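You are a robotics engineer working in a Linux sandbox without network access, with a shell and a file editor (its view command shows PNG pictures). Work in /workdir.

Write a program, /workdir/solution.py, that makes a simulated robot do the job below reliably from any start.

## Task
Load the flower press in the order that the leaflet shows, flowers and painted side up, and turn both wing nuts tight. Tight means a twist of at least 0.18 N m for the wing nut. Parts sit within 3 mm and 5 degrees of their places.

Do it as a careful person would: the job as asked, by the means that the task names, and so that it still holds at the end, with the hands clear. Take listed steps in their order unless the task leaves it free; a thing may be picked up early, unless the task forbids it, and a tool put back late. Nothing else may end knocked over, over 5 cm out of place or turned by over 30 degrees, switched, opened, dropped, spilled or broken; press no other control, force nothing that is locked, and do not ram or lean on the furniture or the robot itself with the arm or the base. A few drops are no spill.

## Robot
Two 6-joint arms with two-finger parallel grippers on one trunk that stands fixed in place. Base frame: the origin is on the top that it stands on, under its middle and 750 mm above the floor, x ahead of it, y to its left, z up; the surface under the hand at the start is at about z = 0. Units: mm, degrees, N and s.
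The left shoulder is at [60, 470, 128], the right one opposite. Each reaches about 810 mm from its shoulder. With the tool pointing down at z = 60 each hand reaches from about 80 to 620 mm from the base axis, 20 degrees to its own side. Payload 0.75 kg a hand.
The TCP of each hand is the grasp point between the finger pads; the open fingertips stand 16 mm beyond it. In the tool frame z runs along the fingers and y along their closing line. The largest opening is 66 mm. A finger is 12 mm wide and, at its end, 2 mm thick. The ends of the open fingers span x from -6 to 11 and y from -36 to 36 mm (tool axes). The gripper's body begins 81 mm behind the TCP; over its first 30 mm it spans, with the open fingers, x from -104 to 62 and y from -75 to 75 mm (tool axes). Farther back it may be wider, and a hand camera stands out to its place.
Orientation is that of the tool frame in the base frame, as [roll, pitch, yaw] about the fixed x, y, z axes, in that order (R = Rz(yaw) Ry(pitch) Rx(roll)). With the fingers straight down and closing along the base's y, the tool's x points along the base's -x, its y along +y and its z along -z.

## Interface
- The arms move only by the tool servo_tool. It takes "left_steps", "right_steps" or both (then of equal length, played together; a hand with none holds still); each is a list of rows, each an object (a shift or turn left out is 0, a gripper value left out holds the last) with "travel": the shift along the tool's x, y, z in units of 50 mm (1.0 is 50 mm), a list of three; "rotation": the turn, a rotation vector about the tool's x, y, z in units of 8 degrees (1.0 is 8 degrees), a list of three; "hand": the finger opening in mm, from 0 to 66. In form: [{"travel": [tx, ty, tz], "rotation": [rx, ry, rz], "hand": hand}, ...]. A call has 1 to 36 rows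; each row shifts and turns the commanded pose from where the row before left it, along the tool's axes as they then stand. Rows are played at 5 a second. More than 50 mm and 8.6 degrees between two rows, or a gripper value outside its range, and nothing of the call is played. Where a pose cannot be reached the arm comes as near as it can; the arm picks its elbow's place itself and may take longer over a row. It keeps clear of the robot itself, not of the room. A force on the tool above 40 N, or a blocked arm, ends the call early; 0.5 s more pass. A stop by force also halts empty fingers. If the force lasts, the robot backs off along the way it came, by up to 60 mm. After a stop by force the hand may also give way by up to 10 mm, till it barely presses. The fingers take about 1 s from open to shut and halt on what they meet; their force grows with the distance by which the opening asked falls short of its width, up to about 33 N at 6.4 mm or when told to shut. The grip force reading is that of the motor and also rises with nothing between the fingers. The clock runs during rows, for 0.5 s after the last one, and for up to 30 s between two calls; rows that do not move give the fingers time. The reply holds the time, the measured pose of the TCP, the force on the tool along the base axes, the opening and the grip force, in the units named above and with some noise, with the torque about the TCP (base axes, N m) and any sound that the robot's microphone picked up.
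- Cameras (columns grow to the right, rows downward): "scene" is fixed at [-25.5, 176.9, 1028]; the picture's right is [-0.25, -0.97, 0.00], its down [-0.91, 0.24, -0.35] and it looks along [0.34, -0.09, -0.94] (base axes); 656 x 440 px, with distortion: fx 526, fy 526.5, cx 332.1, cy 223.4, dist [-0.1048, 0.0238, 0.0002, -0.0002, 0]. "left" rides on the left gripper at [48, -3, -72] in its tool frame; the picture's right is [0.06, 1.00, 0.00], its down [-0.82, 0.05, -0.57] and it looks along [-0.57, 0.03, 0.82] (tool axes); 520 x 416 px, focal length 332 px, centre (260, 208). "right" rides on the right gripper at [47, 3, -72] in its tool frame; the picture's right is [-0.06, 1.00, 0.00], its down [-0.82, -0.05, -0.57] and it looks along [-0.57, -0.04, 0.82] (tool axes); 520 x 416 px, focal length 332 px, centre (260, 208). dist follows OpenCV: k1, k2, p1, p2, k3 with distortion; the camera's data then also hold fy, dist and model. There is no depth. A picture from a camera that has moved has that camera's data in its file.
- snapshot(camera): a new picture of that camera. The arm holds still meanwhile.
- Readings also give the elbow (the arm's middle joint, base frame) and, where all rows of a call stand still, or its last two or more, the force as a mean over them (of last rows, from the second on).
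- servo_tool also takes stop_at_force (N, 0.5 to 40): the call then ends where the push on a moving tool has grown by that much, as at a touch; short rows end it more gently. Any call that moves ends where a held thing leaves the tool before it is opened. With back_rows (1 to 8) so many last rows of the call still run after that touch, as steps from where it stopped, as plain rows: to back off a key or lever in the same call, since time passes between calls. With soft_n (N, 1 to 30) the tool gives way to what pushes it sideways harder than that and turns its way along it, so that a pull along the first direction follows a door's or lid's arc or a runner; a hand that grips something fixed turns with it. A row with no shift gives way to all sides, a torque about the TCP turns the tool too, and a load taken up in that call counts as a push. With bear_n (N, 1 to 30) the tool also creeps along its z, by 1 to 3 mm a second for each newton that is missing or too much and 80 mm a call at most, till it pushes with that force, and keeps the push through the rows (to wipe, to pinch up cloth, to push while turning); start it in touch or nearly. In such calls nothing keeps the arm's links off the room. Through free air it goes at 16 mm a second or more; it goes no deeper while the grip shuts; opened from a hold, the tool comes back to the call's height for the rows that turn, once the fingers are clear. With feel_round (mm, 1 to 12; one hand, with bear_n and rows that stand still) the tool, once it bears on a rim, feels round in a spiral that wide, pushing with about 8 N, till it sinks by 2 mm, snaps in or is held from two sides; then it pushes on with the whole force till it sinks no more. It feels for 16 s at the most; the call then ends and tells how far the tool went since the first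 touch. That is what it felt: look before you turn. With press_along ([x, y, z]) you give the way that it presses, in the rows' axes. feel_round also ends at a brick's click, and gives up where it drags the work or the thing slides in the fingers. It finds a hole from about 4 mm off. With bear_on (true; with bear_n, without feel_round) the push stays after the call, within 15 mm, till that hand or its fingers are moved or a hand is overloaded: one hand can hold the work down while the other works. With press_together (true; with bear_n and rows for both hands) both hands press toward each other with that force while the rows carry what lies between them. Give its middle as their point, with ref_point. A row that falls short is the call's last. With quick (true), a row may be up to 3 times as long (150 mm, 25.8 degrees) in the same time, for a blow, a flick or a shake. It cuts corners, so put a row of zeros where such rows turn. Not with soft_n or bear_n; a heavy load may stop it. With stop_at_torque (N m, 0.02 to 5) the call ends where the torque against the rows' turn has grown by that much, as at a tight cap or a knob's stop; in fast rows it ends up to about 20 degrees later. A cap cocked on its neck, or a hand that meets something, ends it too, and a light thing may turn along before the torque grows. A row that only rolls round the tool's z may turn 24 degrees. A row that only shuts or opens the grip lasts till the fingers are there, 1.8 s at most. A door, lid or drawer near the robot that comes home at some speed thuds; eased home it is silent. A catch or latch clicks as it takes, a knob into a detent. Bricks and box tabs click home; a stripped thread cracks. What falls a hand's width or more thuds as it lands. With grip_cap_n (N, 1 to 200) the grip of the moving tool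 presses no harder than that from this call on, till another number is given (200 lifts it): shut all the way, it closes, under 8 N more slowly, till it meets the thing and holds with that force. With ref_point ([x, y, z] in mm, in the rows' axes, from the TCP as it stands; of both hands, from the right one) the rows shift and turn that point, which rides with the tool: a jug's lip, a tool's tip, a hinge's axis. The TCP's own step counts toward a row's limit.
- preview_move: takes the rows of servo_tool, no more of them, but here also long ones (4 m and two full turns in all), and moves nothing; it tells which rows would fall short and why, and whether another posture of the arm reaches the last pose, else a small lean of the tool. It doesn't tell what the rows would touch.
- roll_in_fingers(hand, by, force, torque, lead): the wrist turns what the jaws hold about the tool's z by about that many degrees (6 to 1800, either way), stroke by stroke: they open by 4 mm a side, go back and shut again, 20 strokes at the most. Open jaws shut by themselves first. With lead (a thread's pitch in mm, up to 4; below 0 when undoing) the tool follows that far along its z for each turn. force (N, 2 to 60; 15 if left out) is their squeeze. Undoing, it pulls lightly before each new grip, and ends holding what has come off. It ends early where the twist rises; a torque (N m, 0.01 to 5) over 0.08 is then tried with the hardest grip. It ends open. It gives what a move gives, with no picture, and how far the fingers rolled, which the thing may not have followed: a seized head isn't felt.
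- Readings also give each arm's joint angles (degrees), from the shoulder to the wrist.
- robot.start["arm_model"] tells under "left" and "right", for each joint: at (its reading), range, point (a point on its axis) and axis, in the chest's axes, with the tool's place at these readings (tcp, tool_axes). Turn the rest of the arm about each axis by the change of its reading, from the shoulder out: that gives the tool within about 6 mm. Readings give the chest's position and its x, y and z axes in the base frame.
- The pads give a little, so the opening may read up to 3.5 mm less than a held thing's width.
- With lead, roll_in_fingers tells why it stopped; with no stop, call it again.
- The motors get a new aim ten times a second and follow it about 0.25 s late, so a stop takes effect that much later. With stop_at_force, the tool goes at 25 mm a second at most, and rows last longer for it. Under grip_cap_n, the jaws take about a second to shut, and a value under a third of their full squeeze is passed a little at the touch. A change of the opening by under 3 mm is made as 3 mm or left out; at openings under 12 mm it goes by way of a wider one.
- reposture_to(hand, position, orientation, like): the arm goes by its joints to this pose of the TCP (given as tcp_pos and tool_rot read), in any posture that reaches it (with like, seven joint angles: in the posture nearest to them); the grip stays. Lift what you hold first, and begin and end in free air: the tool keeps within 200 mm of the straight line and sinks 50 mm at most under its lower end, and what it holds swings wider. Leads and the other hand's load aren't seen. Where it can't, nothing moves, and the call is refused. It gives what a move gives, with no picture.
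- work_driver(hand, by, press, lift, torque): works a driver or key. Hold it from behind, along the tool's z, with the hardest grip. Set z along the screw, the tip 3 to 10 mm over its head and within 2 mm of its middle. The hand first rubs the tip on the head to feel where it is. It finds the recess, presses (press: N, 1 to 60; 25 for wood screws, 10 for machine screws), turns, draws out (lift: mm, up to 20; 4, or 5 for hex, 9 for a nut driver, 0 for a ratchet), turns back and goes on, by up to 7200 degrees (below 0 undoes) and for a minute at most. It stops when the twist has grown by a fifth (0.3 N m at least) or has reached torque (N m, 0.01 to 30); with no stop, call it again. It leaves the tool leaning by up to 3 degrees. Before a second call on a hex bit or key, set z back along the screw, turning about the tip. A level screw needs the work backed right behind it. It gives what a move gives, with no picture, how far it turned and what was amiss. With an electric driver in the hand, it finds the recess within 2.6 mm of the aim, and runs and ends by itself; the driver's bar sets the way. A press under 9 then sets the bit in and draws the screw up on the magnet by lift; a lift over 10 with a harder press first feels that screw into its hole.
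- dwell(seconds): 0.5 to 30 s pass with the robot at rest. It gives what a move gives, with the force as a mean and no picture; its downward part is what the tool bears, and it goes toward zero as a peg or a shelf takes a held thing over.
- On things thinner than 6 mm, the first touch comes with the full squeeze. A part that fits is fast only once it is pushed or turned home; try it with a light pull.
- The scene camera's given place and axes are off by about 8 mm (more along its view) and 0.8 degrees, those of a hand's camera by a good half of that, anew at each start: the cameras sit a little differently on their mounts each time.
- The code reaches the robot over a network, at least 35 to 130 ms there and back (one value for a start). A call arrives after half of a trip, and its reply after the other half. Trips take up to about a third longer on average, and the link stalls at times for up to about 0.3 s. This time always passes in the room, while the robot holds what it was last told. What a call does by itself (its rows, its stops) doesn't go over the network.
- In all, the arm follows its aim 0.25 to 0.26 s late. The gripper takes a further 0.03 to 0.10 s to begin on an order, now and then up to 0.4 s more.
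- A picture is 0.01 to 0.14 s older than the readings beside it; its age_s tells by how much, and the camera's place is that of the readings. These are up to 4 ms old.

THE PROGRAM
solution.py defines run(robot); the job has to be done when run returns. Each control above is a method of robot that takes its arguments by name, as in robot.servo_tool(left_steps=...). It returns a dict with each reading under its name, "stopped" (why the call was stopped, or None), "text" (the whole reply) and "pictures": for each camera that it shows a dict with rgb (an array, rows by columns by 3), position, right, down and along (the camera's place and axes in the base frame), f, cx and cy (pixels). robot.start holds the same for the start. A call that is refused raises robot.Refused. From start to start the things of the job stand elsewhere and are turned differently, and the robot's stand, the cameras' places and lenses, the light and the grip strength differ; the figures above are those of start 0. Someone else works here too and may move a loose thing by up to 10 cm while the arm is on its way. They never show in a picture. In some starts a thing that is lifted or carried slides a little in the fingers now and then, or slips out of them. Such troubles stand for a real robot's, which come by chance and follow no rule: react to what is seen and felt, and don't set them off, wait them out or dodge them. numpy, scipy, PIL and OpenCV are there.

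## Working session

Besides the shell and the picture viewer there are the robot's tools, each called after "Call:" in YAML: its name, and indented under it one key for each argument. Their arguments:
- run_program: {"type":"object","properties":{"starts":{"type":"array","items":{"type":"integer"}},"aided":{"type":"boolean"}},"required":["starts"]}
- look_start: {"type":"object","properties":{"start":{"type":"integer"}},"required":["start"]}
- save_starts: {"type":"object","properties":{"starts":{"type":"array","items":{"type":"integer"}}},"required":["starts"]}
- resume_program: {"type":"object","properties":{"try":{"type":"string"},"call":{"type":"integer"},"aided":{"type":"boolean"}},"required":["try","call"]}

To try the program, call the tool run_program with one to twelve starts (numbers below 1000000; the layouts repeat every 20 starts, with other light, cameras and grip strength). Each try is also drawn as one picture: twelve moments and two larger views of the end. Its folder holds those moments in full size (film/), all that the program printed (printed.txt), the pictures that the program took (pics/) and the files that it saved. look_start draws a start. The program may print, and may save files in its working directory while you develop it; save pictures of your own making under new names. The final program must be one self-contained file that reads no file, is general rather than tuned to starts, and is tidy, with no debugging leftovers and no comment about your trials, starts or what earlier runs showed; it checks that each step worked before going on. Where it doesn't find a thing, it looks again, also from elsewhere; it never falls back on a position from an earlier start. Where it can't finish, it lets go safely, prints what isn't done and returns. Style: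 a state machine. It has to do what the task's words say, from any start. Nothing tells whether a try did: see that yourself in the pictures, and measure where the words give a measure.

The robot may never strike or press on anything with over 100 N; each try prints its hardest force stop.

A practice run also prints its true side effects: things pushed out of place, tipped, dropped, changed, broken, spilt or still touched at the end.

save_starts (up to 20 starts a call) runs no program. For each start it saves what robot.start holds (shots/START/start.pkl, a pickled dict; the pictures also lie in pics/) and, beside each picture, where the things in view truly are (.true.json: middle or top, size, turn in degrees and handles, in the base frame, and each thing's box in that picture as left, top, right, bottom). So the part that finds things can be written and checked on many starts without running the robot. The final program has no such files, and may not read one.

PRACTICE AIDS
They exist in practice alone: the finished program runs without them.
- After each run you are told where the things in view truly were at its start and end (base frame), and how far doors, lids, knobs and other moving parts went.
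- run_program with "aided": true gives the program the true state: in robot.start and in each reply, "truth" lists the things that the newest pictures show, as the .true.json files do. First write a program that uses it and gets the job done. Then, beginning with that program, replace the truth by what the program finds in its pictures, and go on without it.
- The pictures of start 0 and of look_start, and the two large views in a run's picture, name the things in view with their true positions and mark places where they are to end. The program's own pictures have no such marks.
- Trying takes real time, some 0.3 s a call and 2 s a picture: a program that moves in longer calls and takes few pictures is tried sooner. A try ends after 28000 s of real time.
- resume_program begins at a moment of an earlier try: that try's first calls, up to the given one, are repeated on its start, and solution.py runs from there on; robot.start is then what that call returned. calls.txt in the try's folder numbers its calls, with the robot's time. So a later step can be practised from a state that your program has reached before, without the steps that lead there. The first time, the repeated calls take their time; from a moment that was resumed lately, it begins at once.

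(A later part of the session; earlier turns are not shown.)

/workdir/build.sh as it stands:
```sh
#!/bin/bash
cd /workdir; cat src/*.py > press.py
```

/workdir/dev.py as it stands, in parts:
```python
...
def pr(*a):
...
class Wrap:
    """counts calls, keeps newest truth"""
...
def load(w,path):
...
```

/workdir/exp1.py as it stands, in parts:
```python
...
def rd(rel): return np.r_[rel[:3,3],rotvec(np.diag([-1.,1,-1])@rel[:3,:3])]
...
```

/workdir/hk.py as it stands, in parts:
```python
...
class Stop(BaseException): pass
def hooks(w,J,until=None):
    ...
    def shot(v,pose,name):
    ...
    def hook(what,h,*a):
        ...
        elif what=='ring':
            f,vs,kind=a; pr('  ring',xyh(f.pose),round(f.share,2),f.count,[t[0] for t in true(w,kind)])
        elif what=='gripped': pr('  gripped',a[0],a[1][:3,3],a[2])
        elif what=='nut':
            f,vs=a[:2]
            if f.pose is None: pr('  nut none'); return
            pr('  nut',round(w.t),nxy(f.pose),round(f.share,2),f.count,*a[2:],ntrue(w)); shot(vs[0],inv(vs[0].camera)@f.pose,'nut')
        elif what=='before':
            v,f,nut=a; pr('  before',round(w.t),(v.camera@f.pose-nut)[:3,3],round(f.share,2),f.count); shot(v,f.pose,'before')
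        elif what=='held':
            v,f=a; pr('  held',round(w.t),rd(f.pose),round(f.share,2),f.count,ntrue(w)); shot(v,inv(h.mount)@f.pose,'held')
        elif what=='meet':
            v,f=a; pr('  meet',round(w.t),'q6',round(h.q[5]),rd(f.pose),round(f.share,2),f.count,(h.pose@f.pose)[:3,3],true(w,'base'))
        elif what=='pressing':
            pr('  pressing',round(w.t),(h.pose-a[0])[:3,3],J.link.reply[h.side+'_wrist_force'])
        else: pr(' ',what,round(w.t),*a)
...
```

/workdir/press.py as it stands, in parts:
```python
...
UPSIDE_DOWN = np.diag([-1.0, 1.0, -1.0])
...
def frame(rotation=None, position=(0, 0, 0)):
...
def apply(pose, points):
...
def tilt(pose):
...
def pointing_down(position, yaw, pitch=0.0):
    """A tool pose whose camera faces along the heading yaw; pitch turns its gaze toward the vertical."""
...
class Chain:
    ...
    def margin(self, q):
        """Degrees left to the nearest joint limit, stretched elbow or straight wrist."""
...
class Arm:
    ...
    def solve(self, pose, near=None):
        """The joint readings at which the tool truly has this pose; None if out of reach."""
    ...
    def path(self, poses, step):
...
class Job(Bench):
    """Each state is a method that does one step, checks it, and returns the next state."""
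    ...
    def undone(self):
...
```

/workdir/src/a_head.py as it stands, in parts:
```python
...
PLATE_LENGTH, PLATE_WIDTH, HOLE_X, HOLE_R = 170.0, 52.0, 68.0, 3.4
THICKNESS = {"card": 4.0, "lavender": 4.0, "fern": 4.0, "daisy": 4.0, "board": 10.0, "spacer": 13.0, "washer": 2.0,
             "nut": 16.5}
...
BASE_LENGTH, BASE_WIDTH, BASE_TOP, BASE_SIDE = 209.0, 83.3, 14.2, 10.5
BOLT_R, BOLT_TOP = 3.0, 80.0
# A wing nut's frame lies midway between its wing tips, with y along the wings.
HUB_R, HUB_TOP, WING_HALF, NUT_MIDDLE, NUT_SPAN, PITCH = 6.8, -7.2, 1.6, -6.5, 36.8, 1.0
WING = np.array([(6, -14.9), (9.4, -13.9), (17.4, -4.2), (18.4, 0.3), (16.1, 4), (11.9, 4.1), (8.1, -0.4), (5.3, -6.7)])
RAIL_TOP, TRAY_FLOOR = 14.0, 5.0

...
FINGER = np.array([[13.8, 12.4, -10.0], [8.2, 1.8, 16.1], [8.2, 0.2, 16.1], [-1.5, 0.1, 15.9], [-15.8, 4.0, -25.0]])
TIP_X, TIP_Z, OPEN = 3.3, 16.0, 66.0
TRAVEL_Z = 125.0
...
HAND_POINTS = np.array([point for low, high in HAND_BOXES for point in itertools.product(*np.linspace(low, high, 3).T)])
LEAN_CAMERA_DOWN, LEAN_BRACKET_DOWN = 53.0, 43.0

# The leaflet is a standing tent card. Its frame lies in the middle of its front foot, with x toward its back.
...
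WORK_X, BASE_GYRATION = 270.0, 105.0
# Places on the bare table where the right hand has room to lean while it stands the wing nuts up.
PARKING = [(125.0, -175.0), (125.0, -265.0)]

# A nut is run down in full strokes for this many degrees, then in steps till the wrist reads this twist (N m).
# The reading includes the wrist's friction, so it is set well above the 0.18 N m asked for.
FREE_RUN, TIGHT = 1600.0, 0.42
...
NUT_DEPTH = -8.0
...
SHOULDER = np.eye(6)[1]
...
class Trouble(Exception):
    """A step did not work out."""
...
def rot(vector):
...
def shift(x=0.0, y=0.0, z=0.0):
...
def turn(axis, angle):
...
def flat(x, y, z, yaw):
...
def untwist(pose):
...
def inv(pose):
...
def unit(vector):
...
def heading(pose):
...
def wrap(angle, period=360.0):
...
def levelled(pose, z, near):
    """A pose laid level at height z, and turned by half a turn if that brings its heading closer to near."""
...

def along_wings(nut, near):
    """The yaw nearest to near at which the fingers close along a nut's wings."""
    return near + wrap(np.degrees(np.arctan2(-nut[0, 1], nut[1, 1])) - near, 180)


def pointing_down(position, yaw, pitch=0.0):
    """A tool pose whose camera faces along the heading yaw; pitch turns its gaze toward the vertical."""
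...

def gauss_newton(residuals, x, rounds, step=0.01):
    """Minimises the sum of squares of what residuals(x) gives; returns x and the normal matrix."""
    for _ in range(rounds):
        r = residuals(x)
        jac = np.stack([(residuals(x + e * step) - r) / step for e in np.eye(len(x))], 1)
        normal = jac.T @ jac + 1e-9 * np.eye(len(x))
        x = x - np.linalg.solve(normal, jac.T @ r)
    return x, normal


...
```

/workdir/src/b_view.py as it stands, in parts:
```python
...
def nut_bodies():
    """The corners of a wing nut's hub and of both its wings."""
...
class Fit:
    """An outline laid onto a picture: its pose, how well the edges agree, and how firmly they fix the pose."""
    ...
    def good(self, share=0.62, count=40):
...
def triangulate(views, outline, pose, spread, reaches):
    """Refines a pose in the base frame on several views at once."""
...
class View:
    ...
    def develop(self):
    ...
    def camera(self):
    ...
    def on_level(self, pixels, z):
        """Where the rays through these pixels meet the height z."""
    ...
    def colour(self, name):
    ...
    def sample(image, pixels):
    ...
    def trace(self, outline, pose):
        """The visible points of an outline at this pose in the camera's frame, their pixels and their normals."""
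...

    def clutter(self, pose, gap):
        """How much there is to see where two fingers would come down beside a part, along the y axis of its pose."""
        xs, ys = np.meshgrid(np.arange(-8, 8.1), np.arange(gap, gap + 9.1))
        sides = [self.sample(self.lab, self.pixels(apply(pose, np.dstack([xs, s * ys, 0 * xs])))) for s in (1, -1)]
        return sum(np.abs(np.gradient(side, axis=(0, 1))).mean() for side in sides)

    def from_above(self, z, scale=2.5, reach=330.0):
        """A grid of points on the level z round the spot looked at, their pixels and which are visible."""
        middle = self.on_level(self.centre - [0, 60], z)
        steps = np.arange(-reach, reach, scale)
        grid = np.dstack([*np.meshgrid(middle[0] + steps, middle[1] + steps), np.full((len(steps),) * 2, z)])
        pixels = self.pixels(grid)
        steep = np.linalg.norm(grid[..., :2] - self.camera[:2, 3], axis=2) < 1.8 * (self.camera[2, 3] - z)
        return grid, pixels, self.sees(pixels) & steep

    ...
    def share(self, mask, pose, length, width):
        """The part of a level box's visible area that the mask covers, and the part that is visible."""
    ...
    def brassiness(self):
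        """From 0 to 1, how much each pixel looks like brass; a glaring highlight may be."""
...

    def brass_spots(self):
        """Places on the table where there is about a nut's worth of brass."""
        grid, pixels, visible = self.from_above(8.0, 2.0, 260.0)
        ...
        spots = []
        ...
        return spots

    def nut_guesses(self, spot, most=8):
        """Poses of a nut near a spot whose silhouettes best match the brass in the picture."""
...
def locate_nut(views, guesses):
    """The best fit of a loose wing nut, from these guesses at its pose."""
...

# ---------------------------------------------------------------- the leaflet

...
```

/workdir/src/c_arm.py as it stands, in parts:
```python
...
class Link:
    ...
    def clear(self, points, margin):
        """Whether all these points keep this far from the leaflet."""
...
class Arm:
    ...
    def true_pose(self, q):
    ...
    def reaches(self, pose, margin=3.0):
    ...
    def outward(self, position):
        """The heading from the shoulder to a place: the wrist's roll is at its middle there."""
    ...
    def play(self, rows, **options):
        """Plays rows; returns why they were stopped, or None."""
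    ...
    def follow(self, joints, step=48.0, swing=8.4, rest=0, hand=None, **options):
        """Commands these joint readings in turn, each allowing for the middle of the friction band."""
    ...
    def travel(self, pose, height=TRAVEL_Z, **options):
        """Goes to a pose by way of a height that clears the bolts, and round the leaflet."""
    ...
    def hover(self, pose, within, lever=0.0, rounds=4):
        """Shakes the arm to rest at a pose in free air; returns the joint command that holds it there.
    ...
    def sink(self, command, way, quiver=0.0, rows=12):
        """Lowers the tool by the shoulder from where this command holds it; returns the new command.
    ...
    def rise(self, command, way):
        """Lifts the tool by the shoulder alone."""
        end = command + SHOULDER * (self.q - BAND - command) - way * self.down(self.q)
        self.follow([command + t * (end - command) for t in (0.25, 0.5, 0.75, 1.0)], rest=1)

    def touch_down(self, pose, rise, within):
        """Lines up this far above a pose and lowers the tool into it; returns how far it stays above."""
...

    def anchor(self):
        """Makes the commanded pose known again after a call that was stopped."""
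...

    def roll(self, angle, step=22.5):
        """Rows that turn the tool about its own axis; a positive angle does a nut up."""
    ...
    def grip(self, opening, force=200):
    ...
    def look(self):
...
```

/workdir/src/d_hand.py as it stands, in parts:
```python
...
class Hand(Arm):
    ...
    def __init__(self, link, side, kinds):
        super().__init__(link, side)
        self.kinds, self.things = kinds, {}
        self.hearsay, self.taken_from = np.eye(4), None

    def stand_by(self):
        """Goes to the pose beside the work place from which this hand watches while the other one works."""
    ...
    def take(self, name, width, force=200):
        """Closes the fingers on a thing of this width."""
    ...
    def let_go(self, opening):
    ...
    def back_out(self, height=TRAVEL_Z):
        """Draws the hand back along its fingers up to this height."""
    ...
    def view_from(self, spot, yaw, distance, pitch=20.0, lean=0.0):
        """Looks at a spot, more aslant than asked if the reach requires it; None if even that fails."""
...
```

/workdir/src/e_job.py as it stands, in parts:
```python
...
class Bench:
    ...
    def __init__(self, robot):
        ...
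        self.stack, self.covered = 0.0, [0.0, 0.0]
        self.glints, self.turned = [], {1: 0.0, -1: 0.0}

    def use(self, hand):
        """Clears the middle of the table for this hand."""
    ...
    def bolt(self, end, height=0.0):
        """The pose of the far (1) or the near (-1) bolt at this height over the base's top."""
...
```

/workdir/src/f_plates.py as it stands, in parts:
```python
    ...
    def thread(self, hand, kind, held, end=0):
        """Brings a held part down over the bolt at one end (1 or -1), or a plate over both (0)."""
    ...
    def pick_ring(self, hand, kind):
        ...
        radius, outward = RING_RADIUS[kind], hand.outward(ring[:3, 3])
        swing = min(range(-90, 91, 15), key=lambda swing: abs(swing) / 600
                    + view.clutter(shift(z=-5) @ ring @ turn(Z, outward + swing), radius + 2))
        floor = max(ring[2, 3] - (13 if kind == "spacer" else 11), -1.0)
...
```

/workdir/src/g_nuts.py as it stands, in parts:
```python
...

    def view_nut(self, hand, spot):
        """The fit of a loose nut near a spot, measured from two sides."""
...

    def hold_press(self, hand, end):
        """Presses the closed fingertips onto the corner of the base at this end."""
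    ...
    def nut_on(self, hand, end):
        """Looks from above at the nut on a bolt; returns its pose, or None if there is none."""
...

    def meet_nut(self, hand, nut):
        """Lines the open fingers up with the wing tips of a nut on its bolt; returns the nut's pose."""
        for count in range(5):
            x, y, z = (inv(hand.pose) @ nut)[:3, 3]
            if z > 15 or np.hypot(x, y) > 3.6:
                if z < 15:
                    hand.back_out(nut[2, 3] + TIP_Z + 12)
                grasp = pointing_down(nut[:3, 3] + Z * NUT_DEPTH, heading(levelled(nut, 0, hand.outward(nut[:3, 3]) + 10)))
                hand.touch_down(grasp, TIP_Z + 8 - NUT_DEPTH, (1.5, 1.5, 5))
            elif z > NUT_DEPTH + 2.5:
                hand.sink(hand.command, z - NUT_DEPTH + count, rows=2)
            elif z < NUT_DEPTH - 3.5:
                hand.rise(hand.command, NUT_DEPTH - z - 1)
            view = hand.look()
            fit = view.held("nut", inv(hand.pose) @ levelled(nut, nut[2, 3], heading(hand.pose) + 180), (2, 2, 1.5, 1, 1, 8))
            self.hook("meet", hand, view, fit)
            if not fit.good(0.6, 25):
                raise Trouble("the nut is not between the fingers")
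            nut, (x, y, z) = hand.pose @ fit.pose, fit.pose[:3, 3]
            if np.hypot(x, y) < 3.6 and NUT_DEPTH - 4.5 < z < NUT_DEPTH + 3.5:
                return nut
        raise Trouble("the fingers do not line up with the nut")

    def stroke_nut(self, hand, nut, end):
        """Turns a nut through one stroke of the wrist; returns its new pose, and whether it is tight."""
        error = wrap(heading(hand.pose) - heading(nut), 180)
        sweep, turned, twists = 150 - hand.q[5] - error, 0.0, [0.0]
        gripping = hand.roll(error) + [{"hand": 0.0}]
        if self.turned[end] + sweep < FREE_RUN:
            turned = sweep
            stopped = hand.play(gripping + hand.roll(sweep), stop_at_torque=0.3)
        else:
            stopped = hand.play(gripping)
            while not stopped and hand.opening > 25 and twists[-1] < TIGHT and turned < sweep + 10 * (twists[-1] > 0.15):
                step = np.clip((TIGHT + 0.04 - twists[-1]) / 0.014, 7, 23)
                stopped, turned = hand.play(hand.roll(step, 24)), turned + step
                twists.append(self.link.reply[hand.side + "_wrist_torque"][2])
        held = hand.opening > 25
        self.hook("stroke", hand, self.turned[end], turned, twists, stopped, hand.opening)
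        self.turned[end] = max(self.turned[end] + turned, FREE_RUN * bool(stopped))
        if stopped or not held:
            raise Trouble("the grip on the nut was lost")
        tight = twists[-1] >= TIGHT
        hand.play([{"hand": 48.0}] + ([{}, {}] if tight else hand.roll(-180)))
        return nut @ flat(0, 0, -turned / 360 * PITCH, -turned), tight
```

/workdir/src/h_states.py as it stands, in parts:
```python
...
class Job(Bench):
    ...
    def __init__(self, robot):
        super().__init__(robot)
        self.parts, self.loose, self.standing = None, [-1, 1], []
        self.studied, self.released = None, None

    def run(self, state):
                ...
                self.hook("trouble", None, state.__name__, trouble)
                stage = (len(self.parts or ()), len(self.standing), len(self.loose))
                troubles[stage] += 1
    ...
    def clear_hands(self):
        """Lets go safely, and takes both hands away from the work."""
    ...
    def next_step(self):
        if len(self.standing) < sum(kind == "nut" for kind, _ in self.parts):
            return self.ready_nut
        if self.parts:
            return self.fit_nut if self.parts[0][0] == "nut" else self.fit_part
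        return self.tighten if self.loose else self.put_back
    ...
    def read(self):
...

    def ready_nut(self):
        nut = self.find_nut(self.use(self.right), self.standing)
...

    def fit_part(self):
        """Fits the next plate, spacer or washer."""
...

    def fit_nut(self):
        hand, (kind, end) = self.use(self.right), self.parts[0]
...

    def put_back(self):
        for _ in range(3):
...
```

View /workdir/v/m.png

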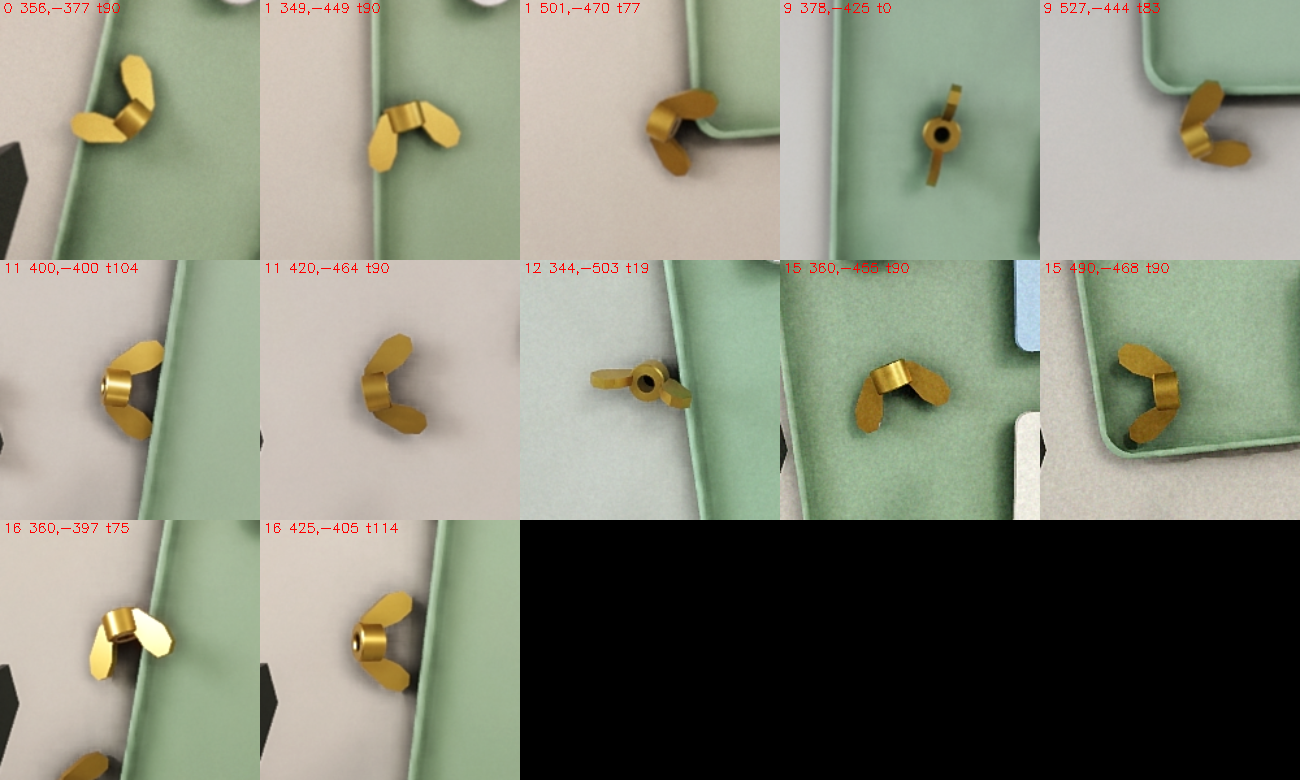

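View /workdir/runs/037_start13/film.png

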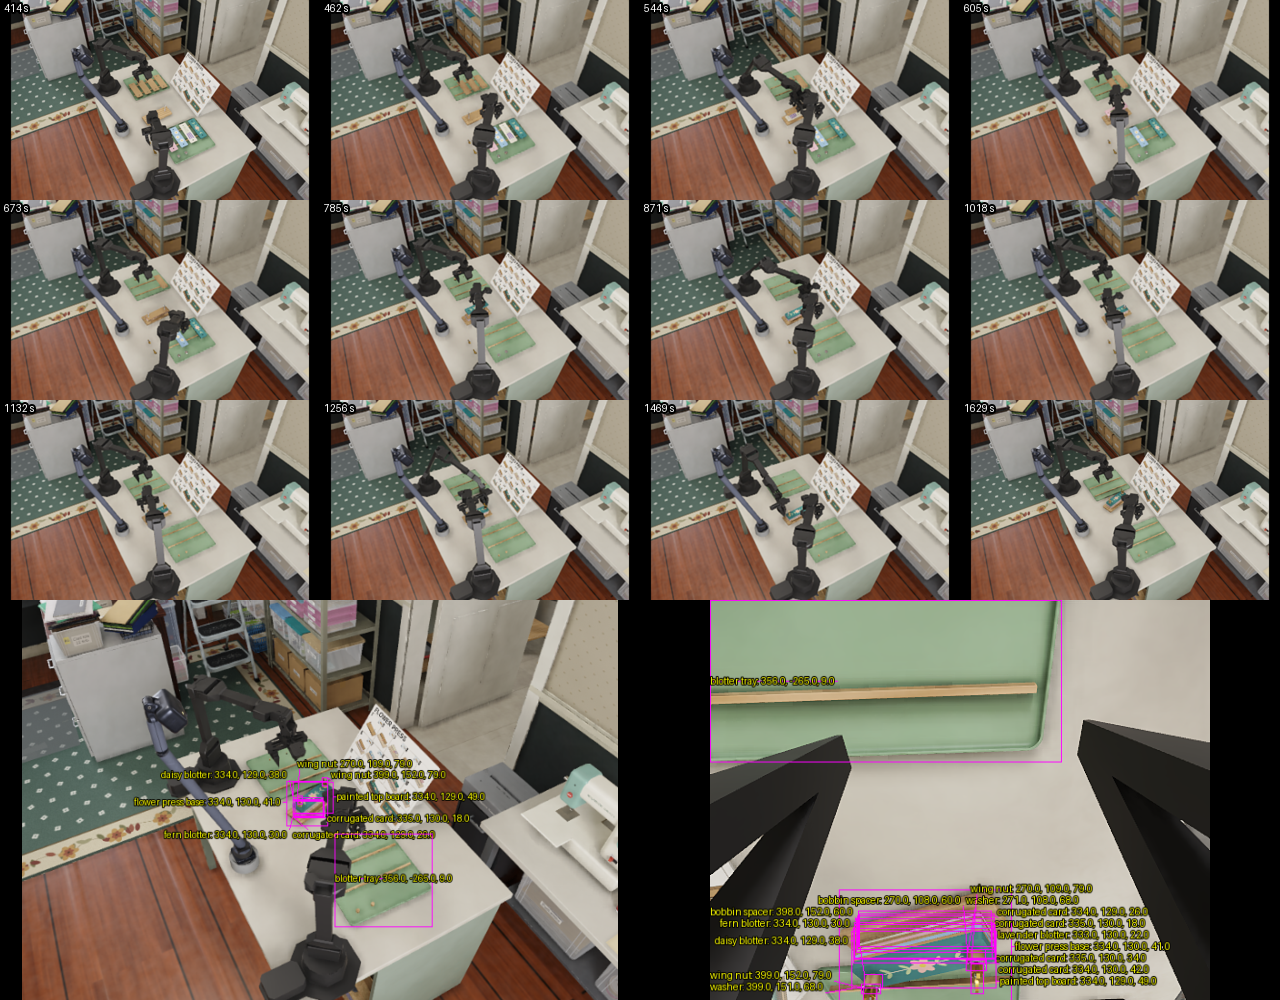

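```bash
cd /workdir && cat > t24.py <<'EOF'
from off import *
for s in (0,1,9,11,12,16):
    J,L=pickle.load(open(f'small{s}.pkl','rb'))
    G={}
    for t,v,ts in L:
        if t!='over' and 'nut' in t['name']: v.develop(); G.setdefault(tuple(t['centre']),[]).append((t,v))
    for k,tv in G.items():
        vs=[v for t,v in tv]; spot=np.array(k,float)
        near=[p for p in vs[0].brass_spots() if np.linalg.norm((p-spot)[:2])<30]
        f=locate_nut(vs,vs[0].nut_guesses(near[0])); N=f.pose
        hub=apply(N,Z*-11.85); w=[apply(N,[[0,sg*y,z] for y,z in ((9.4,-13.9),(17.4,-4.2),(18.4,.3),(14,4),(8.1,-.4))])[:,2]-1.6 for sg in(1,-1)]
        print(s,k,tv[0][0]['tilt'],len(vs),round(f.share,2),'tilt',round(tilt(N)),'hub',hub,'low',round(apply(N,np.vstack(nut_bodies()))[:,2].min(),1),'wing undersides',w[0].round(0),w[1].round(0))
J=load(None,'runs/033_start13/ck_204.pkl')
for giver in J.hands:
  taker=giver.other
  for x,y,z,lean in ((270,125,135,45),(270,125,135,52),(300,110,135,45)):
    T=pointing_down((x,giver.sign*y,z),giver.sign*90,lean-90)   # taker's tool
    N=T@frame(UPSIDE_DOWN)
    out=[taker.solve(T).round(0),round(taker.chain.margin(taker.solve(T)))]
    for s in (1,-1):
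        zt=-T[:3,0]; yt=s*N[:3,2]; G=frame(np.c_[np.cross(yt,zt),yt,zt],N[:3,3]); q=giver.solve(G)
        out+=[None if q is None else q.round(0),round(giver.chain.margin(q))]
    print(giver.side,x,y,lean,*out)
print(J.left.chain.limits)
EOF
python3 t24.py
```

```text
0 (356.0, -377.0, 12.0) 90 3 0.87 tilt 94 hub [ 351.64 -377.6    11.64] low 4.2 wing undersides [13. 14. 14. 13. 11.] [8. 5. 4. 5. 7.]
1 (349.0, -449.0, 12.0) 90 3 0.96 tilt 91 hub [ 343.5  -443.73   12.46] low 5.6 wing undersides [8. 6. 6. 7. 8.] [13. 15. 16. 14. 13.]
1 (501.0, -470.0, 9.0) 77 3 0.9 tilt 77 hub [ 498.26 -464.71    4.35] low -3.2 wing undersides [ 6. 12. 14. 12.  9.] [-2. -3. -3.  0.  2.]
9 (378.0, -425.0, 15.0) 0 3 0.87 tilt 0 hub [ 378.86 -413.53    8.64] low 4.3 wing undersides [ 5. 15. 19. 23. 18.] [ 5. 15. 19. 23. 19.]
9 (527.0, -444.0, 8.0) 83 3 0.94 tilt 83 hub [ 530.12 -434.1     2.7 ] low -4.6 wing undersides [4. 8. 9. 8. 5.] [-2. -4. -4. -2. -0.]
11 (400.0, -400.0, 7.0) 104 3 0.87 tilt 103 hub [ 399.41 -405.92    7.47] low -0.1 wing undersides [7. 5. 4. 3. 4.] [6. 3. 2. 1. 3.]
11 (420.0, -464.0, 7.0) 90 3 0.92 tilt 94 hub [ 419.93 -469.76    7.9 ] low 0.8 wing undersides [6. 6. 5. 5. 5.] [6. 6. 5. 5. 5.]
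12 (344.0, -503.0, 12.0) 19 3 0.96 tilt 20 hub [ 340.11 -502.92    6.34] low -0.1 wing undersides [ 5. 15. 20. 22. 17.] [ 1.  9. 13. 17. 14.]
16 (360.0, -397.0, 9.0) 75 3 0.76 tilt 72 hub [ 351.88 -402.21    3.86] low -3.9 wing undersides [ 6. 13. 15. 14. 10.] [-3. -3. -2.  1.  2.]
16 (425.0, -405.0, 6.0) 114 3 0.97 tilt 113 hub [ 422.53 -413.79    6.25] low -1.7 wing undersides [ 5.  2. -0. -2.  0.] [ 5.  2.  0. -1.  0.]
left 270 125 45 [ 65.  32.  72.  30.  37. -40.] 25 [  67.   68.   63. -116.  162.   -6.] -36 [  67.   68.   63. -115.  162.  174.] -36
left 270 125 52 [ 66.  35.  64.  21.  47. -31.] 35 [  68.   68.   58. -107.  162.    1.] -36 [  68.   68.   58. -106.  162.  181.] -36
left 300 110 45 [ 61.  32.  72.  33.  39. -45.] 27 [  65.   74.   50. -131.  157.  -21.] -31 [  65.   73.   50. -130.  157.  159.] -31
right 270 125 45 [ 66.  32.  72.  27.  37. -41.] 25 [  67.   68.   62. -112.  162.  174.] -36 [  66.   68.   62. -113.  162.   -6.] -36
right 270 125 52 [ 66.  35.  64.  18.  47. -32.] 35 [  67.   68.   58. -103.  161.  181.] -35 [  67.   68.   58. -103.  161.    1.] -35
right 300 110 45 [ 62.  32.  72.  31.  39. -46.] 27 [  64.   74.   50. -127.  157.  160.] -31 [  64.   74.   50. -128.  157.  -20.] -31
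[[-175.  175.]
 [-104.   70.]
 [   2.  178.]
 [-175.  175.]
 [-105.  126.]
 [-175.  175.]]
```

```bash
cd /workdir && cp -r src old/src_b && python3 - <<'EOF'
def sub(p,a,b):
    s=open(p).read(); assert s.count(a)==1,(p,a,s.count(a)); open(p,'w').write(s.replace(a,b))
def between(p,a,b,new):
    s=open(p).read(); i=s.index(a); j=s.index(b,i) if b else len(s); open(p,'w').write(s[:i]+new+s[j:])
A='src/a_head.py'
sub(A,'HUB_R, HUB_TOP, WING_HALF, NUT_MIDDLE, NUT_SPAN, PITCH = 6.8, -7.2, 1.6, -6.5, 36.8, 1.0',
 'HUB_R, HUB_TOP, HUB_MIDDLE, WING_HALF, NUT_MIDDLE, NUT_SPAN, PITCH = 6.8, -7.2, -11.8, 1.6, -6.5, 36.8, 1.0')
sub(A,'RAIL_TOP, TRAY_FLOOR = 14.0, 5.0','RAIL_TOP, TRAY_FLOOR, TRAY_RIM = 14.0, 5.0, 12.0')
sub(A,'TIP_X, TIP_Z, OPEN = 3.3, 16.0, 66.0','TIP_X, TIP_Z, PAD_X, OPEN = 3.3, 16.0, 2.5, 66.0')
sub(A,'LEAN_CAMERA_DOWN, LEAN_BRACKET_DOWN = 53.0, 43.0\n','')
between(A,'# Places on the bare table where','\n# A nut is run down','')
sub(A,'''def along_wings(nut, near):
    """The yaw nearest to near at which the fingers close along a nut's wings."""
    return near + wrap(np.degrees(np.arctan2(-nut[0, 1], nut[1, 1])) - near, 180)


''','')
sub(A,'''def gauss_newton(''','''def astride(point, across, down, depth):
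    """The tool pose that closes along across, points as near to down as it can, and has a point at this depth."""
    down = unit(down - across * (across @ down))
    return frame(np.c_[np.cross(across, down), across, down], point) @ shift(-PAD_X, 0, -depth)


def above_floor(pose, opening, floor):
    """A tool pose drawn back along the fingers, if need be, till their tips clear this height."""
    tips = apply(pose, [(x, y, TIP_Z) for x in FINGER[2:4, 0] for y in (opening / 2, -opening / 2)])
    return pose @ shift(z=max(0.0, floor - tips[:, 2].min()) / pose[2, 2])


def gauss_newton(''')
B='src/b_view.py'
between(B,'    def brass_spots(self):','# ---------------------------------------------------------------- the leaflet','''    def brass_spots(self, z):
        """Places at this height where there is about a nut's worth of brass."""
        grid, pixels, visible = self.from_above(z, 2.0, 260.0)
        brass = self.sample(self.colour("brass").astype(np.float32), pixels) * visible
        amount = 4 * cv2.filter2D(brass, -1, cv2.getStructuringElement(cv2.MORPH_ELLIPSE, (25, 25)).astype(np.float32))
        spots = []
        while amount.max() > 45 and len(spots) < 5:
            near = np.linalg.norm(grid - grid[np.unravel_index(amount.argmax(), amount.shape)], axis=2) < 25
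            spots.append(np.average(grid[near], 0, brass[near] + 1e-6))
            amount[np.linalg.norm(grid - spots[-1], axis=2) < 42] = 0
        return spots

    def nut_guesses(self, poses, plane, most=8):
        """Those of these poses, shifted within a plane, in which a nut's silhouette best matches the brass."""
        image, into, guesses = cv2.GaussianBlur(self.brassiness(), (0, 0), 1.0), inv(self.camera), []
        grid, middle = np.arange(-12, 12.1, 1.5), apply(poses[0], Z * NUT_MIDDLE)
        offsets = np.array([(a, b) for a in grid for b in grid]) @ plane
        moved = self.pixels(middle + offsets) - self.pixels(middle)
        for pose in poses:
            _, pixels, across = self.trace(nut_outline, into @ pose)
            tried = pixels + moved[:, None]
            if len(pixels) > 40:
                score = (self.sample(image, tried - 2.5 * across) - self.sample(image, tried + 2.5 * across)).sum(1)
                guesses.append((score.max() / (len(pixels) + 30), shift(*offsets[score.argmax()]) @ pose))
        return [pose for _, pose in sorted(guesses, key=lambda guess: -guess[0])[:most]]


def locate_nut(views, poses, plane, spread):
    """The best fit of a wing nut that is in about one of these poses, give or take a shift within a plane."""
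    fits = [triangulate(views, nut_outline, pose, spread, (9, 6, 4, 3, 3, 2)) for pose in views[0].nut_guesses(poses, plane)]
    return max(fits, key=lambda fit: fit.share, default=Fit(None))


''')
between(B,'    def clutter(self, pose, gap):','    def from_above(','''    def clutter(self, pose, length, width):
        """How much there is to see within a level box."""
        xs, ys = np.meshgrid(np.arange(-length / 2, length / 2 + 0.1), np.arange(-width / 2, width / 2 + 0.1))
        patch = self.sample(self.lab, self.pixels(apply(pose, np.dstack([xs, ys, 0 * xs]))))
        return np.abs(np.gradient(patch, axis=(0, 1))).mean()

''')
sub('src/f_plates.py','''        swing = min(range(-90, 91, 15), key=lambda swing: abs(swing) / 600
                    + view.clutter(shift(z=-5) @ ring @ turn(Z, outward + swing), radius + 2))''','''        swing = min(range(-90, 91, 15), key=lambda swing: abs(swing) / 600 + sum(
            view.clutter(ring @ turn(Z, outward + swing) @ shift(0, s * (radius + 6.5), -5), 16, 9) for s in (1, -1)))''')
C='src/c_arm.py'
between(C,'    def touch_down(self','    def anchor(','''    def ease(self, command):
        """Takes the drive off the shoulder, so that the tool neither creeps on nor presses."""
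        self.follow([command + SHOULDER * (self.q - command)])

    def touch_down(self, pose, rise, within):
        """Lines up this far above a pose and lowers the tool into it, or onto what is in the way."""
        goal = self.solve(pose)
        command = self.hover(self.true_pose(goal - rise * self.down(goal)), within)
        for more in (0.0, 2.0, 4.0):
            left = (self.pose - pose)[2, 3]
            if left > 0.7:
                command = self.sink(command, min(left + more, 7 if more else rise + 6), rows=2 + int(left / 4))
        self.ease(command)

''')
D='src/d_hand.py'
sub(D,'self.kinds, self.things = kinds, {}','self.kinds, self.things, self.glints = kinds, {}, []')
E='src/e_job.py'
sub(E,'self.glints, self.turned = [], {1: 0.0, -1: 0.0}','self.turned = {1: 0.0, -1: 0.0}')
G='src/g_nuts.py'
between(G,'    def view_nut(','    def hold_press(','''    def glints(self, view):
        """Where a view shows brass other than on the bolts, be it on the table or on the press."""
        spots = []
        for z in (8.0, BASE_TOP + self.stack + 8):
            bolts = [view.on_level(view.pixels(self.bolt(end, BOLT_TOP - BASE_TOP)[:3, 3]), z)
                     for end in (1, -1) if self.covered[end < 0] > THICKNESS["nut"]]
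            for spot in view.brass_spots(z):
                x, y, _ = abs(apply(inv(self.base), spot))
                if ((x < PLATE_LENGTH / 2 and y < PLATE_WIDTH / 2) == (z > 8) and self.link.clear(spot, 0)
                        and all(np.linalg.norm(spot - bolt) > 25 for bolt in bolts)
                        and np.linalg.norm((spot - view.arm.chain.shoulder)[:2]) < 620):
                    spots.append(spot)
        return spots

    def find_nut(self, hand):
        """The pose of a loose nut, measured from two sides, and a view of it from above."""
        tried = []
        for overview in itertools.chain([None], hand.sweep([(370, 420), (540, 400), (540, 260)], 300, 10)):
            hand.glints = self.glints(overview) if overview else hand.glints
            while hand.glints:
                spot = hand.glints.pop(0)
                if any(np.linalg.norm(spot - other) < 20 for other in tried):
                    continue
                tried.append(spot)
                views = [hand.view_from(spot, hand.outward(spot), 170, pitch) for pitch in (-10, 22)][::-1]
                near = sorted(self.glints(views[0]), key=lambda seen: np.linalg.norm(seen - spot)) if all(views) else []
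                hand.glints[:0] = near
                if near and np.linalg.norm(near[0] - spot) < 30:
                    poses = [flat(*near[0], yaw) @ turn(Y, lean) @ shift(z=-NUT_MIDDLE)
                             for lean in (0, 25, 75, 95, 114) for yaw in range(0, 360 if lean else 180, 10)]
                    fit = locate_nut(views, poses, np.array([X, Y]), (6, 6, 6, 10, 15, 10))
                    self.hook("nut", hand, fit, views)
                    if fit.good(0.65, 50):
                        return fit.pose, views[0]
        return None, None

    def nut_grasp(self, hand, nut, point, across, depth, opening, floor):
        """The most upright pose within reach that has a point of a nut between the pads; None if there is none."""
        down = -nut[:3, 2] if tilt(nut) < 30 else -Z
        for lean in (0, -10, 10, -20, 20, -30, 30):
            grasps = [above_floor(astride(point, s * across, rot(across * lean) @ down, depth), opening, floor)
                      for s in (1, -1)]
            grasps = [grasp for grasp in grasps if hand.reaches(grasp) and hand.reaches(shift(z=25) @ grasp)]
            if grasps:
                return min(grasps, key=lambda grasp: abs(hand.solve(grasp)[5]))
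        return None

    def seize_nut(self, hand, nut, grasp, opening, width, force=200):
        """Takes a nut in this pose after a last look, and lifts it; returns its pose in the tool's frame."""
        hand.travel(shift(z=25) @ grasp, height=grasp[2, 3] + 50, step=25, hand=OPEN, rest=2)
        view = hand.look()
        fit = triangulate([view], nut_outline, nut, (3, 3, 1.5, 3, 3, 3), (14, 9, 6, 4, 3, 2))
        self.hook("before", hand, view, fit, nut)
        if not fit.good(0.5, 25):
            raise Trouble("the wing nut is not where it was")
        move = shift(*(fit.pose - nut)[:2, 3])
        hand.grip(opening)
        hand.touch_down(move @ grasp, 21, (1.3, 1.5, 5))
        held = inv(hand.pose) @ move @ nut
        self.hook("landed", hand, untwist(inv(move @ grasp) @ hand.pose), hand.link.reply[hand.side + "_wrist_force"])
        hand.take("wing nut", width, force)
        self.hook("gripped", hand, width, held, hand.opening)
        hand.move(shift(z=25) @ grasp, step=10, rest=2)
        if hand.opening < width / 2:
            raise Trouble("the wing nut has slipped out")
        return held

    def take_by_hub(self, hand, nut, view):
        """Takes a lying nut by its hub's faces, with a finger between the wings; None if there is no room for that."""
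        hub, across = apply(nut, Z * HUB_MIDDLE), unit(nut[:3, 2] * [1, 1, 0])
        way = flat(*hub[:2], TRAY_RIM, np.degrees(np.arctan2(across[1], across[0])))
        tray, table = (view.share(view.colour(name), way, 36, 12)[0] for name in ("tray", "plain"))
        floor, on_tray = hub[2] - 4, tray > 0.1 and hub[2] > HUB_R + TRAY_FLOOR - 2
        self.hook("room", hand, hub, tray, table, view.share(view.colour("tray"), way, 21, 10)[0])
        if on_tray and table > 0.04:
            floor = TRAY_RIM + 0.5
        elif not on_tray and view.share(view.colour("tray"), way, 21, 10)[0] > 0.06:
            return None
        grasp = self.nut_grasp(hand, nut, hub, across, 11, 21, floor)
        return None if grasp is None else self.seize_nut(hand, nut, grasp, 21, 10.5)

    def take_by_wings(self, hand, nut, force):
        """Takes a nut by its wing tips; returns its pose in the tool's frame."""
        floor = apply(nut, np.vstack(nut_bodies()))[:, 2].min()
        grasp = self.nut_grasp(hand, nut, nut[:3, 3], nut[:3, 1], 4, 48, floor + (1.5 if tilt(nut) < 45 else -1.5))
        if grasp is None:
            raise Trouble("a wing nut lies out of reach")
        held = self.seize_nut(hand, nut, grasp, 48, NUT_SPAN - 0.5, force)
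        view = hand.look()
        fit = view.held("nut", shift(y=-held[1, 3]) @ held, (2, 1, 2, 6, 10, 4))
        self.hook("held", hand, view, fit)
        return fit.pose

    def lay_aside(self, hand, nut, view):
        """Lays the nut just taken from this pose on the barest ground near by."""
        ways = [shift(*rot(Z * (hand.outward(nut[:3, 3]) + swing)) @ X * 45) for swing in range(60, 301, 20)]
        place = hand.taken_from
        way = min(ways, key=lambda way: view.clutter(way @ shift(*nut[:3, 3]), 40, 40) + 9 * (not hand.reaches(way @ place))
                  + 9 * (1 - view.share(view.free, way @ shift(*nut[:3, 3]), 40, 40)[1]))
        hand.move(way @ hand.pose, way @ shift(z=5) @ place, step=12, rest=2)
        hand.let_go(56)
        hand.back_out(70)
        hand.glints.insert(0, apply(way @ nut, Z * NUT_MIDDLE))

    def hand_over(self, giver, held):
        """Passes a nut held by its hub to the other hand, which takes it by its wing tips; returns how it holds it."""
        taker, meeting = giver.other, pointing_down((WORK_X, giver.sign * 125, 105), giver.sign * 90, -45)
        wings = np.sign(held[1, 2])
        giver.travel(astride(apply(meeting, Z * 16), -wings * meeting[:3, 2], meeting[:3, 0], 11), step=25, rest=2)
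        if giver.opening < 5:
            raise Trouble("the wing nut has slipped out")
        nut = giver.pose @ frame(np.c_[np.cross(X, Y * wings), X, Y * wings], (PAD_X, -wings * HUB_MIDDLE, 11))
        taker.travel(meeting @ shift(z=-45), height=110, hand=OPEN, rest=3)
        for count in range(4):
            view = taker.look()
            fit = locate_nut([view], [nut @ turn(Z, yaw) for yaw in ((0,) if count else range(-36, 37, 6))],
                             view.camera[:3, :2].T, (5, 5, 5, 3, 3, 8))
            self.hook("pass", taker, view, fit, nut)
            if not fit.good(0.55, 30):
                raise Trouble("the wing nut is not to be seen between the fingers")
            nut = fit.pose
            grasp = astride(nut[:3, 3], nut[:3, 1] * np.sign(nut[:3, 1] @ meeting[:3, 1]), -nut[:3, 2], 4)
            if (abs(untwist(inv(grasp) @ taker.pose)) < (2.5, 4, 3, 9, 9, 9)).all():
                break
            taker.hover(grasp, (1.5, 2, 2))
        else:
            raise Trouble("the hands do not line up")
        held = inv(taker.pose) @ nut
        taker.take("wing nut", NUT_SPAN - 0.5)
        taker.taken_from = pointing_down((130, taker.sign * 170, 4 + THICKNESS["nut"]), 0)
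        giver.let_go(44)
        giver.move(giver.pose @ shift(z=-60), step=12)
        view = taker.look()
        fit = view.held("nut", shift(y=-held[1, 3]) @ held, (2, 1, 2, 6, 10, 4))
        self.hook("held", taker, view, fit)
        return fit.pose

''')
between(G,'    def meet_nut(','    def stroke_nut(','''    def meet_nut(self, hand, nut):
        """Lines the open fingers up with the wing tips of a nut on its bolt; returns the nut's pose, or None."""
        for count in range(5):
            x, y, z = (inv(hand.pose) @ nut)[:3, 3]
            if z > 15 or np.hypot(x, y) > 3.6:
                if z < 15:
                    hand.back_out(nut[2, 3] + TIP_Z + 12)
                grasp = pointing_down(nut[:3, 3] + Z * (NUT_DEPTH + 1), heading(levelled(nut, 0, hand.outward(nut[:3, 3]) + 10)))
                hand.touch_down(grasp, TIP_Z + 7 - NUT_DEPTH, (1.5, 1.5, 5))
            elif z > NUT_DEPTH + 2.5:
                hand.ease(hand.sink(hand.command, z - NUT_DEPTH + count - 1, rows=2))
            elif z < NUT_DEPTH - 3.5:
                hand.ease(hand.rise(hand.command, NUT_DEPTH - z + count))
            view = hand.look()
            fit = view.held("nut", inv(hand.pose) @ levelled(nut, nut[2, 3], heading(hand.pose) + 180), (2, 2, 1.5, 1, 1, 8))
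            self.hook("meet", hand, view, fit)
            if not fit.good(0.6, 25):
                return None
            nut, (x, y, z) = hand.pose @ fit.pose, fit.pose[:3, 3]
            if np.hypot(x, y) < 3.6 and NUT_DEPTH - 4 < z < NUT_DEPTH + 3.5:
                return nut
        return None

''')
between(G,'    def stroke_nut(',None,'''    def stroke_nut(self, hand, nut, end):
        """Turns a nut through one stroke of the wrist; returns its new pose, and whether it is tight."""
        error = wrap(heading(hand.pose) - heading(nut), 180)
        sweep, turned, twists = 150 - hand.q[5] - error, 0.0, [0.0]
        gripping = hand.roll(error) + [{"hand": 0.0}]
        if self.turned[end] + sweep < FREE_RUN:
            turned = sweep
            stopped = hand.play(gripping + hand.roll(sweep), stop_at_torque=0.3, grip_cap_n=200)
        else:
            stopped = hand.play(gripping, grip_cap_n=200)
            while not stopped and hand.opening > 26 and twists[-1] < TIGHT and turned < sweep + 10 * (twists[-1] > 0.15):
                step = np.clip((TIGHT + 0.04 - twists[-1]) / 0.014, 7, 23)
                stopped, turned = hand.play(hand.roll(step, 24)), turned + step
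                twists.append(self.link.reply[hand.side + "_wrist_torque"][2])
        self.hook("stroke", hand, self.turned[end], turned, twists, stopped, hand.opening)
        self.turned[end] = max(self.turned[end] + turned, FREE_RUN * bool(stopped))
        if stopped:
            raise Trouble("the wrist was stopped while turning a nut")
        tight, clean = twists[-1] >= TIGHT and hand.opening > 26, hand.opening > 26 and turned > 120
        hand.play([{"hand": 48.0}] + (hand.roll(-180) if clean and not tight else [{}, {}]))
        return nut @ flat(0, 0, -turned / 360 * PITCH, -turned) if clean else None, tight
''')
sub(C,'''        """Lifts the tool by the shoulder alone."""''','''        """Lifts the tool by the shoulder alone; returns the new command."""''')
sub(C,'''for t in (0.25, 0.5, 0.75, 1.0)], rest=1)
''','''for t in (0.25, 0.5, 0.75, 1.0)], rest=1)
        return end
''')
H='src/h_states.py'
sub(H,'self.parts, self.loose, self.standing = None, [-1, 1], []','self.parts, self.loose = None, [-1, 1, -1]')
sub(H,'self.studied, self.released = None, None','self.studied, self.released = None, None\n        self.carrier, self.held, self.nut_tries = self.right, None, 0')
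sub(H,'len(self.parts or ()), len(self.standing), len(self.loose)','len(self.parts or ()), len(self.loose)')
sub(H,'''        if len(self.standing) < sum(kind == "nut" for kind, _ in self.parts):
            return self.ready_nut
''','')
sub(H,'return self.fit_nut if self.parts[0][0]','return self.fetch_nut if self.parts[0][0]')
between(H,'    def ready_nut(','    def fit_part(','')
between(H,'    def fit_nut(','    def put_back(','''    def fetch_nut(self):
        """Takes an upright nut by its wings and a lying one by its hub; one that lies awkwardly is first laid aside."""
        for hand in (self.right, self.left):
            nut, view = self.find_nut(self.use(hand))
            if nut is not None:
                break
        else:
            raise Trouble("no loose wing nut is to be seen")
        self.carrier, self.nut_tries = hand, self.nut_tries + 1
        if self.nut_tries > 9:
            raise Trouble("the wing nut cannot be taken")
        if tilt(nut) > 55 and self.nut_tries % 3:
            self.held = self.take_by_hub(hand, nut, view)
            if self.held is not None:
                return self.pass_nut
        self.held = self.take_by_wings(hand, nut, 200 if tilt(nut) < 30 else 6)
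        if tilt(nut) < 30 and tilt(self.held) > 168:
            return self.fit_nut
        self.lay_aside(hand, nut, view)
        return self.fetch_nut

    def pass_nut(self):
        self.held = self.hand_over(self.carrier, self.held)
        self.carrier = self.carrier.other
        return self.fit_nut

    def fit_nut(self):
        hand, (kind, end) = self.use(self.carrier), self.parts[0]
        self.thread(hand, kind, self.held, end)
        hand.let_go(50)
        hand.back_out()
        if self.nut_on(hand, end) is None:
            raise Trouble("the wing nut is not on its bolt")
        self.covered[end < 0] += THICKNESS[kind]
        self.parts, self.nut_tries = self.parts[1:], 0
        return self.next_step()

    def tighten(self):
        hand, end, nut = self.right, self.loose[0], None
        hand.stand_by()
        self.hold_press(hand.other, -end)
        for _ in range(26):
            if nut is None:
                nut = self.nut_on(hand, end)
            if nut is None:
                self.covered[end < 0] -= THICKNESS["nut"]
                self.parts, self.turned[end] = [("nut", end)], 0.0
                raise Trouble("a wing nut has left its bolt")
            nut = self.meet_nut(hand, nut)
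            if nut is not None:
                nut, tight = self.stroke_nut(hand, nut, end)
                if tight:
                    self.loose.pop(0)
                    self.clear_hands()
                    return self.check_base
        raise Trouble("a wing nut does not get tight")

''')
sub('hk.py',"v,f,nut=a; pr('  before',round(w.t),(v.camera@f.pose-nut)[:3,3],round(f.share,2),f.count); shot(v,f.pose,'before')",
"""v,f,nut=a; pr('  before',round(w.t),(f.pose-nut)[:3,3],round(f.share,2),f.count); shot(v,inv(v.camera)@f.pose,'before')
        elif what=='pass':
            v,f,nut=a
            if f.pose is None: pr('  pass none'); shot(v,inv(v.camera)@nut,'pass')
            else: pr('  pass',round(w.t),untwist(inv(nut)@f.pose),'in tool',rd(inv(h.pose)@f.pose),round(f.share,2),f.count,h.other.opening); shot(v,inv(v.camera)@f.pose,'pass')""")
EOF
./build.sh && python3 -c "import press" && cat exp1.py
```

```text
from dev import *
def pick(w,J,h,name,force=15,prot=4):
    kind=name[0]; p=h.things[name]; top=p[2,3]
    yaw=-h.sign*90+wrap(heading(p)+h.sign*90,180); p=flat(*p[:3,3],yaw)
    v=h.view_from(p[:3,3],yaw,200,20)
    f=v.locate(plate_outline(kind),p,8,6); pr('plate',xyh(f.pose),f.share,f.count)
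    p=levelled(f.pose,top,yaw)
    g=pointing_down(p[:3,3]+Z*(TIP_Z-THICKNESS[kind]-prot),heading(p))@shift(-TIP_X)
    h.move(shift(z=25)@g,step=25)
    t=w.t; ok=h.settle(g,(1,1.2,.6),3); pr('settle',ok,w.t-t,untwist(inv(g)@h.pose))
    rel=inv(h.pose)@p
    pr('grip',h.grip(0,force),J.link.reply[h.side+'_finger_force'],untwist(inv(g)@h.pose))
    h.move(shift(z=TRAVEL_Z-g[2,3])@g,rest=2)
    return rel
def in_hand(h,v,kind,rel,spread=(3,.7,2,.7,2,.7)):
    prior=inv(h.mount)@rel
    f=v.fit(plate_outline(kind),prior,spread,(12,8,5,3,2,2))
    return h.mount@f.pose,f
def rd(rel): return np.r_[rel[:3,3],rotvec(np.diag([-1.,1,-1])@rel[:3,:3])]
def in_hand2(h,v,kind,rel):
    prior=inv(h.mount)@rel
    f=v.fit(plate_outline(kind),prior,(2,.7,3,.7,2,.7),(5,4,3,2,2))
    return h.mount@f.pose,f
def remeasure(w,J,h,kind,rel,b,verbose=False):
    bs=[]
    for dy in (50,-50):
        above=shift(z=BOLT_TOP-BASE_TOP+THICKNESS[kind]+16)@b
        h.move(above@shift(y=dy)@inv(rel),rest=2)
        v=h.look(); rel,f=in_hand2(h,v,kind,rel)
        pts=v.project(apply(f.pose,[[87,28,0],[-87,28,0],[-87,-28,0],[87,-28,0]]))
        m=np.zeros(v.free.shape,np.uint8);cv2.fillPoly(m,[np.round(pts).astype(np.int32)],1)
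        v.free&=m==0
        fb=v.locate(base_outline(J.stack),b); bs.append(xyh(fb.pose))
        if verbose: pr('   in hand',rd(rel),round(f.share,2),'base',xyh(fb.pose),fb.count)
    m=np.mean(bs,0)
    return rel,flat(m[0],m[1],BASE_TOP,m[3])
from scipy.spatial.transform import Rotation as SR
def anchor(w,J,h):
    r=h.chain.pose(h.q)
    J.link.reply=w.reposture_to(hand=h.side,position=r[:3,3].tolist(),orientation=SR.from_matrix(r[:3,:3]).as_euler('xyz',degrees=True).tolist()); h.aim=r
def hover(h,pose,rounds=2):
    goal,bias=h.solve(pose),np.zeros(6); path=h.line(h.q,pose,20.)
    for c in range(rounds):
        h.follow(path+h.shaking(goal+bias,12),step=49,swing=8.4)
        path,bias=[],bias+(goal-h.q)/(c+1)
    return bias
```

```bash
cd /workdir && sed -i 's/hand.opening > 26 and turned > 120$/hand.opening > 26/' src/g_nuts.py && python3 - <<'EOF'
s=open('/workdir/src/g_nuts.py').read()
s=s.replace('''        tight, clean = twists[-1] >= TIGHT and hand.opening > 26, hand.opening > 26
''','''        clean = hand.opening > 26
        tight = clean and twists[-1] >= TIGHT
''')
open('/workdir/src/g_nuts.py','w').write(s)
EOF
./build.sh; cat >> hk.py <<'EOF'
def nuts_only(robot,ck=None):
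    """skips plates and rings; stops before tightening"""
    w=Wrap(robot); J=load(w,ck) if ck else Job(w)
    if ck:
        J.link.robot=w
        if 'left_tcp_pos' in robot.start: J.link.reply=robot.start
        for h in J.hands: h.glints=[]
        J.carrier,J.held,J.nut_tries=J.right,None,0
    real=Job.next_step
    def nxt(self):
        if len(self.parts)>2: self.parts=self.parts[-2:]; self.covered=[15.,15.]
        return real(self)
    Job.next_step=nxt
    hooks(w,J,lambda s,J:s=='tighten')
    try: J.run(J.next_step() if ck else J.survey); pr('END',round(w.t),J.undone())
    except Stop: pr('stopped early')
    except Exception: pr(traceback.format_exc())
EOF
cat > solution.py <<'EOF'
import sys; sys.path.insert(0,'/workdir')
from hk import *
def run(robot):
    nuts_only(robot,'/workdir/runs/033_start13/ck_80.pkl')
EOF
```

```text
(no output)
```

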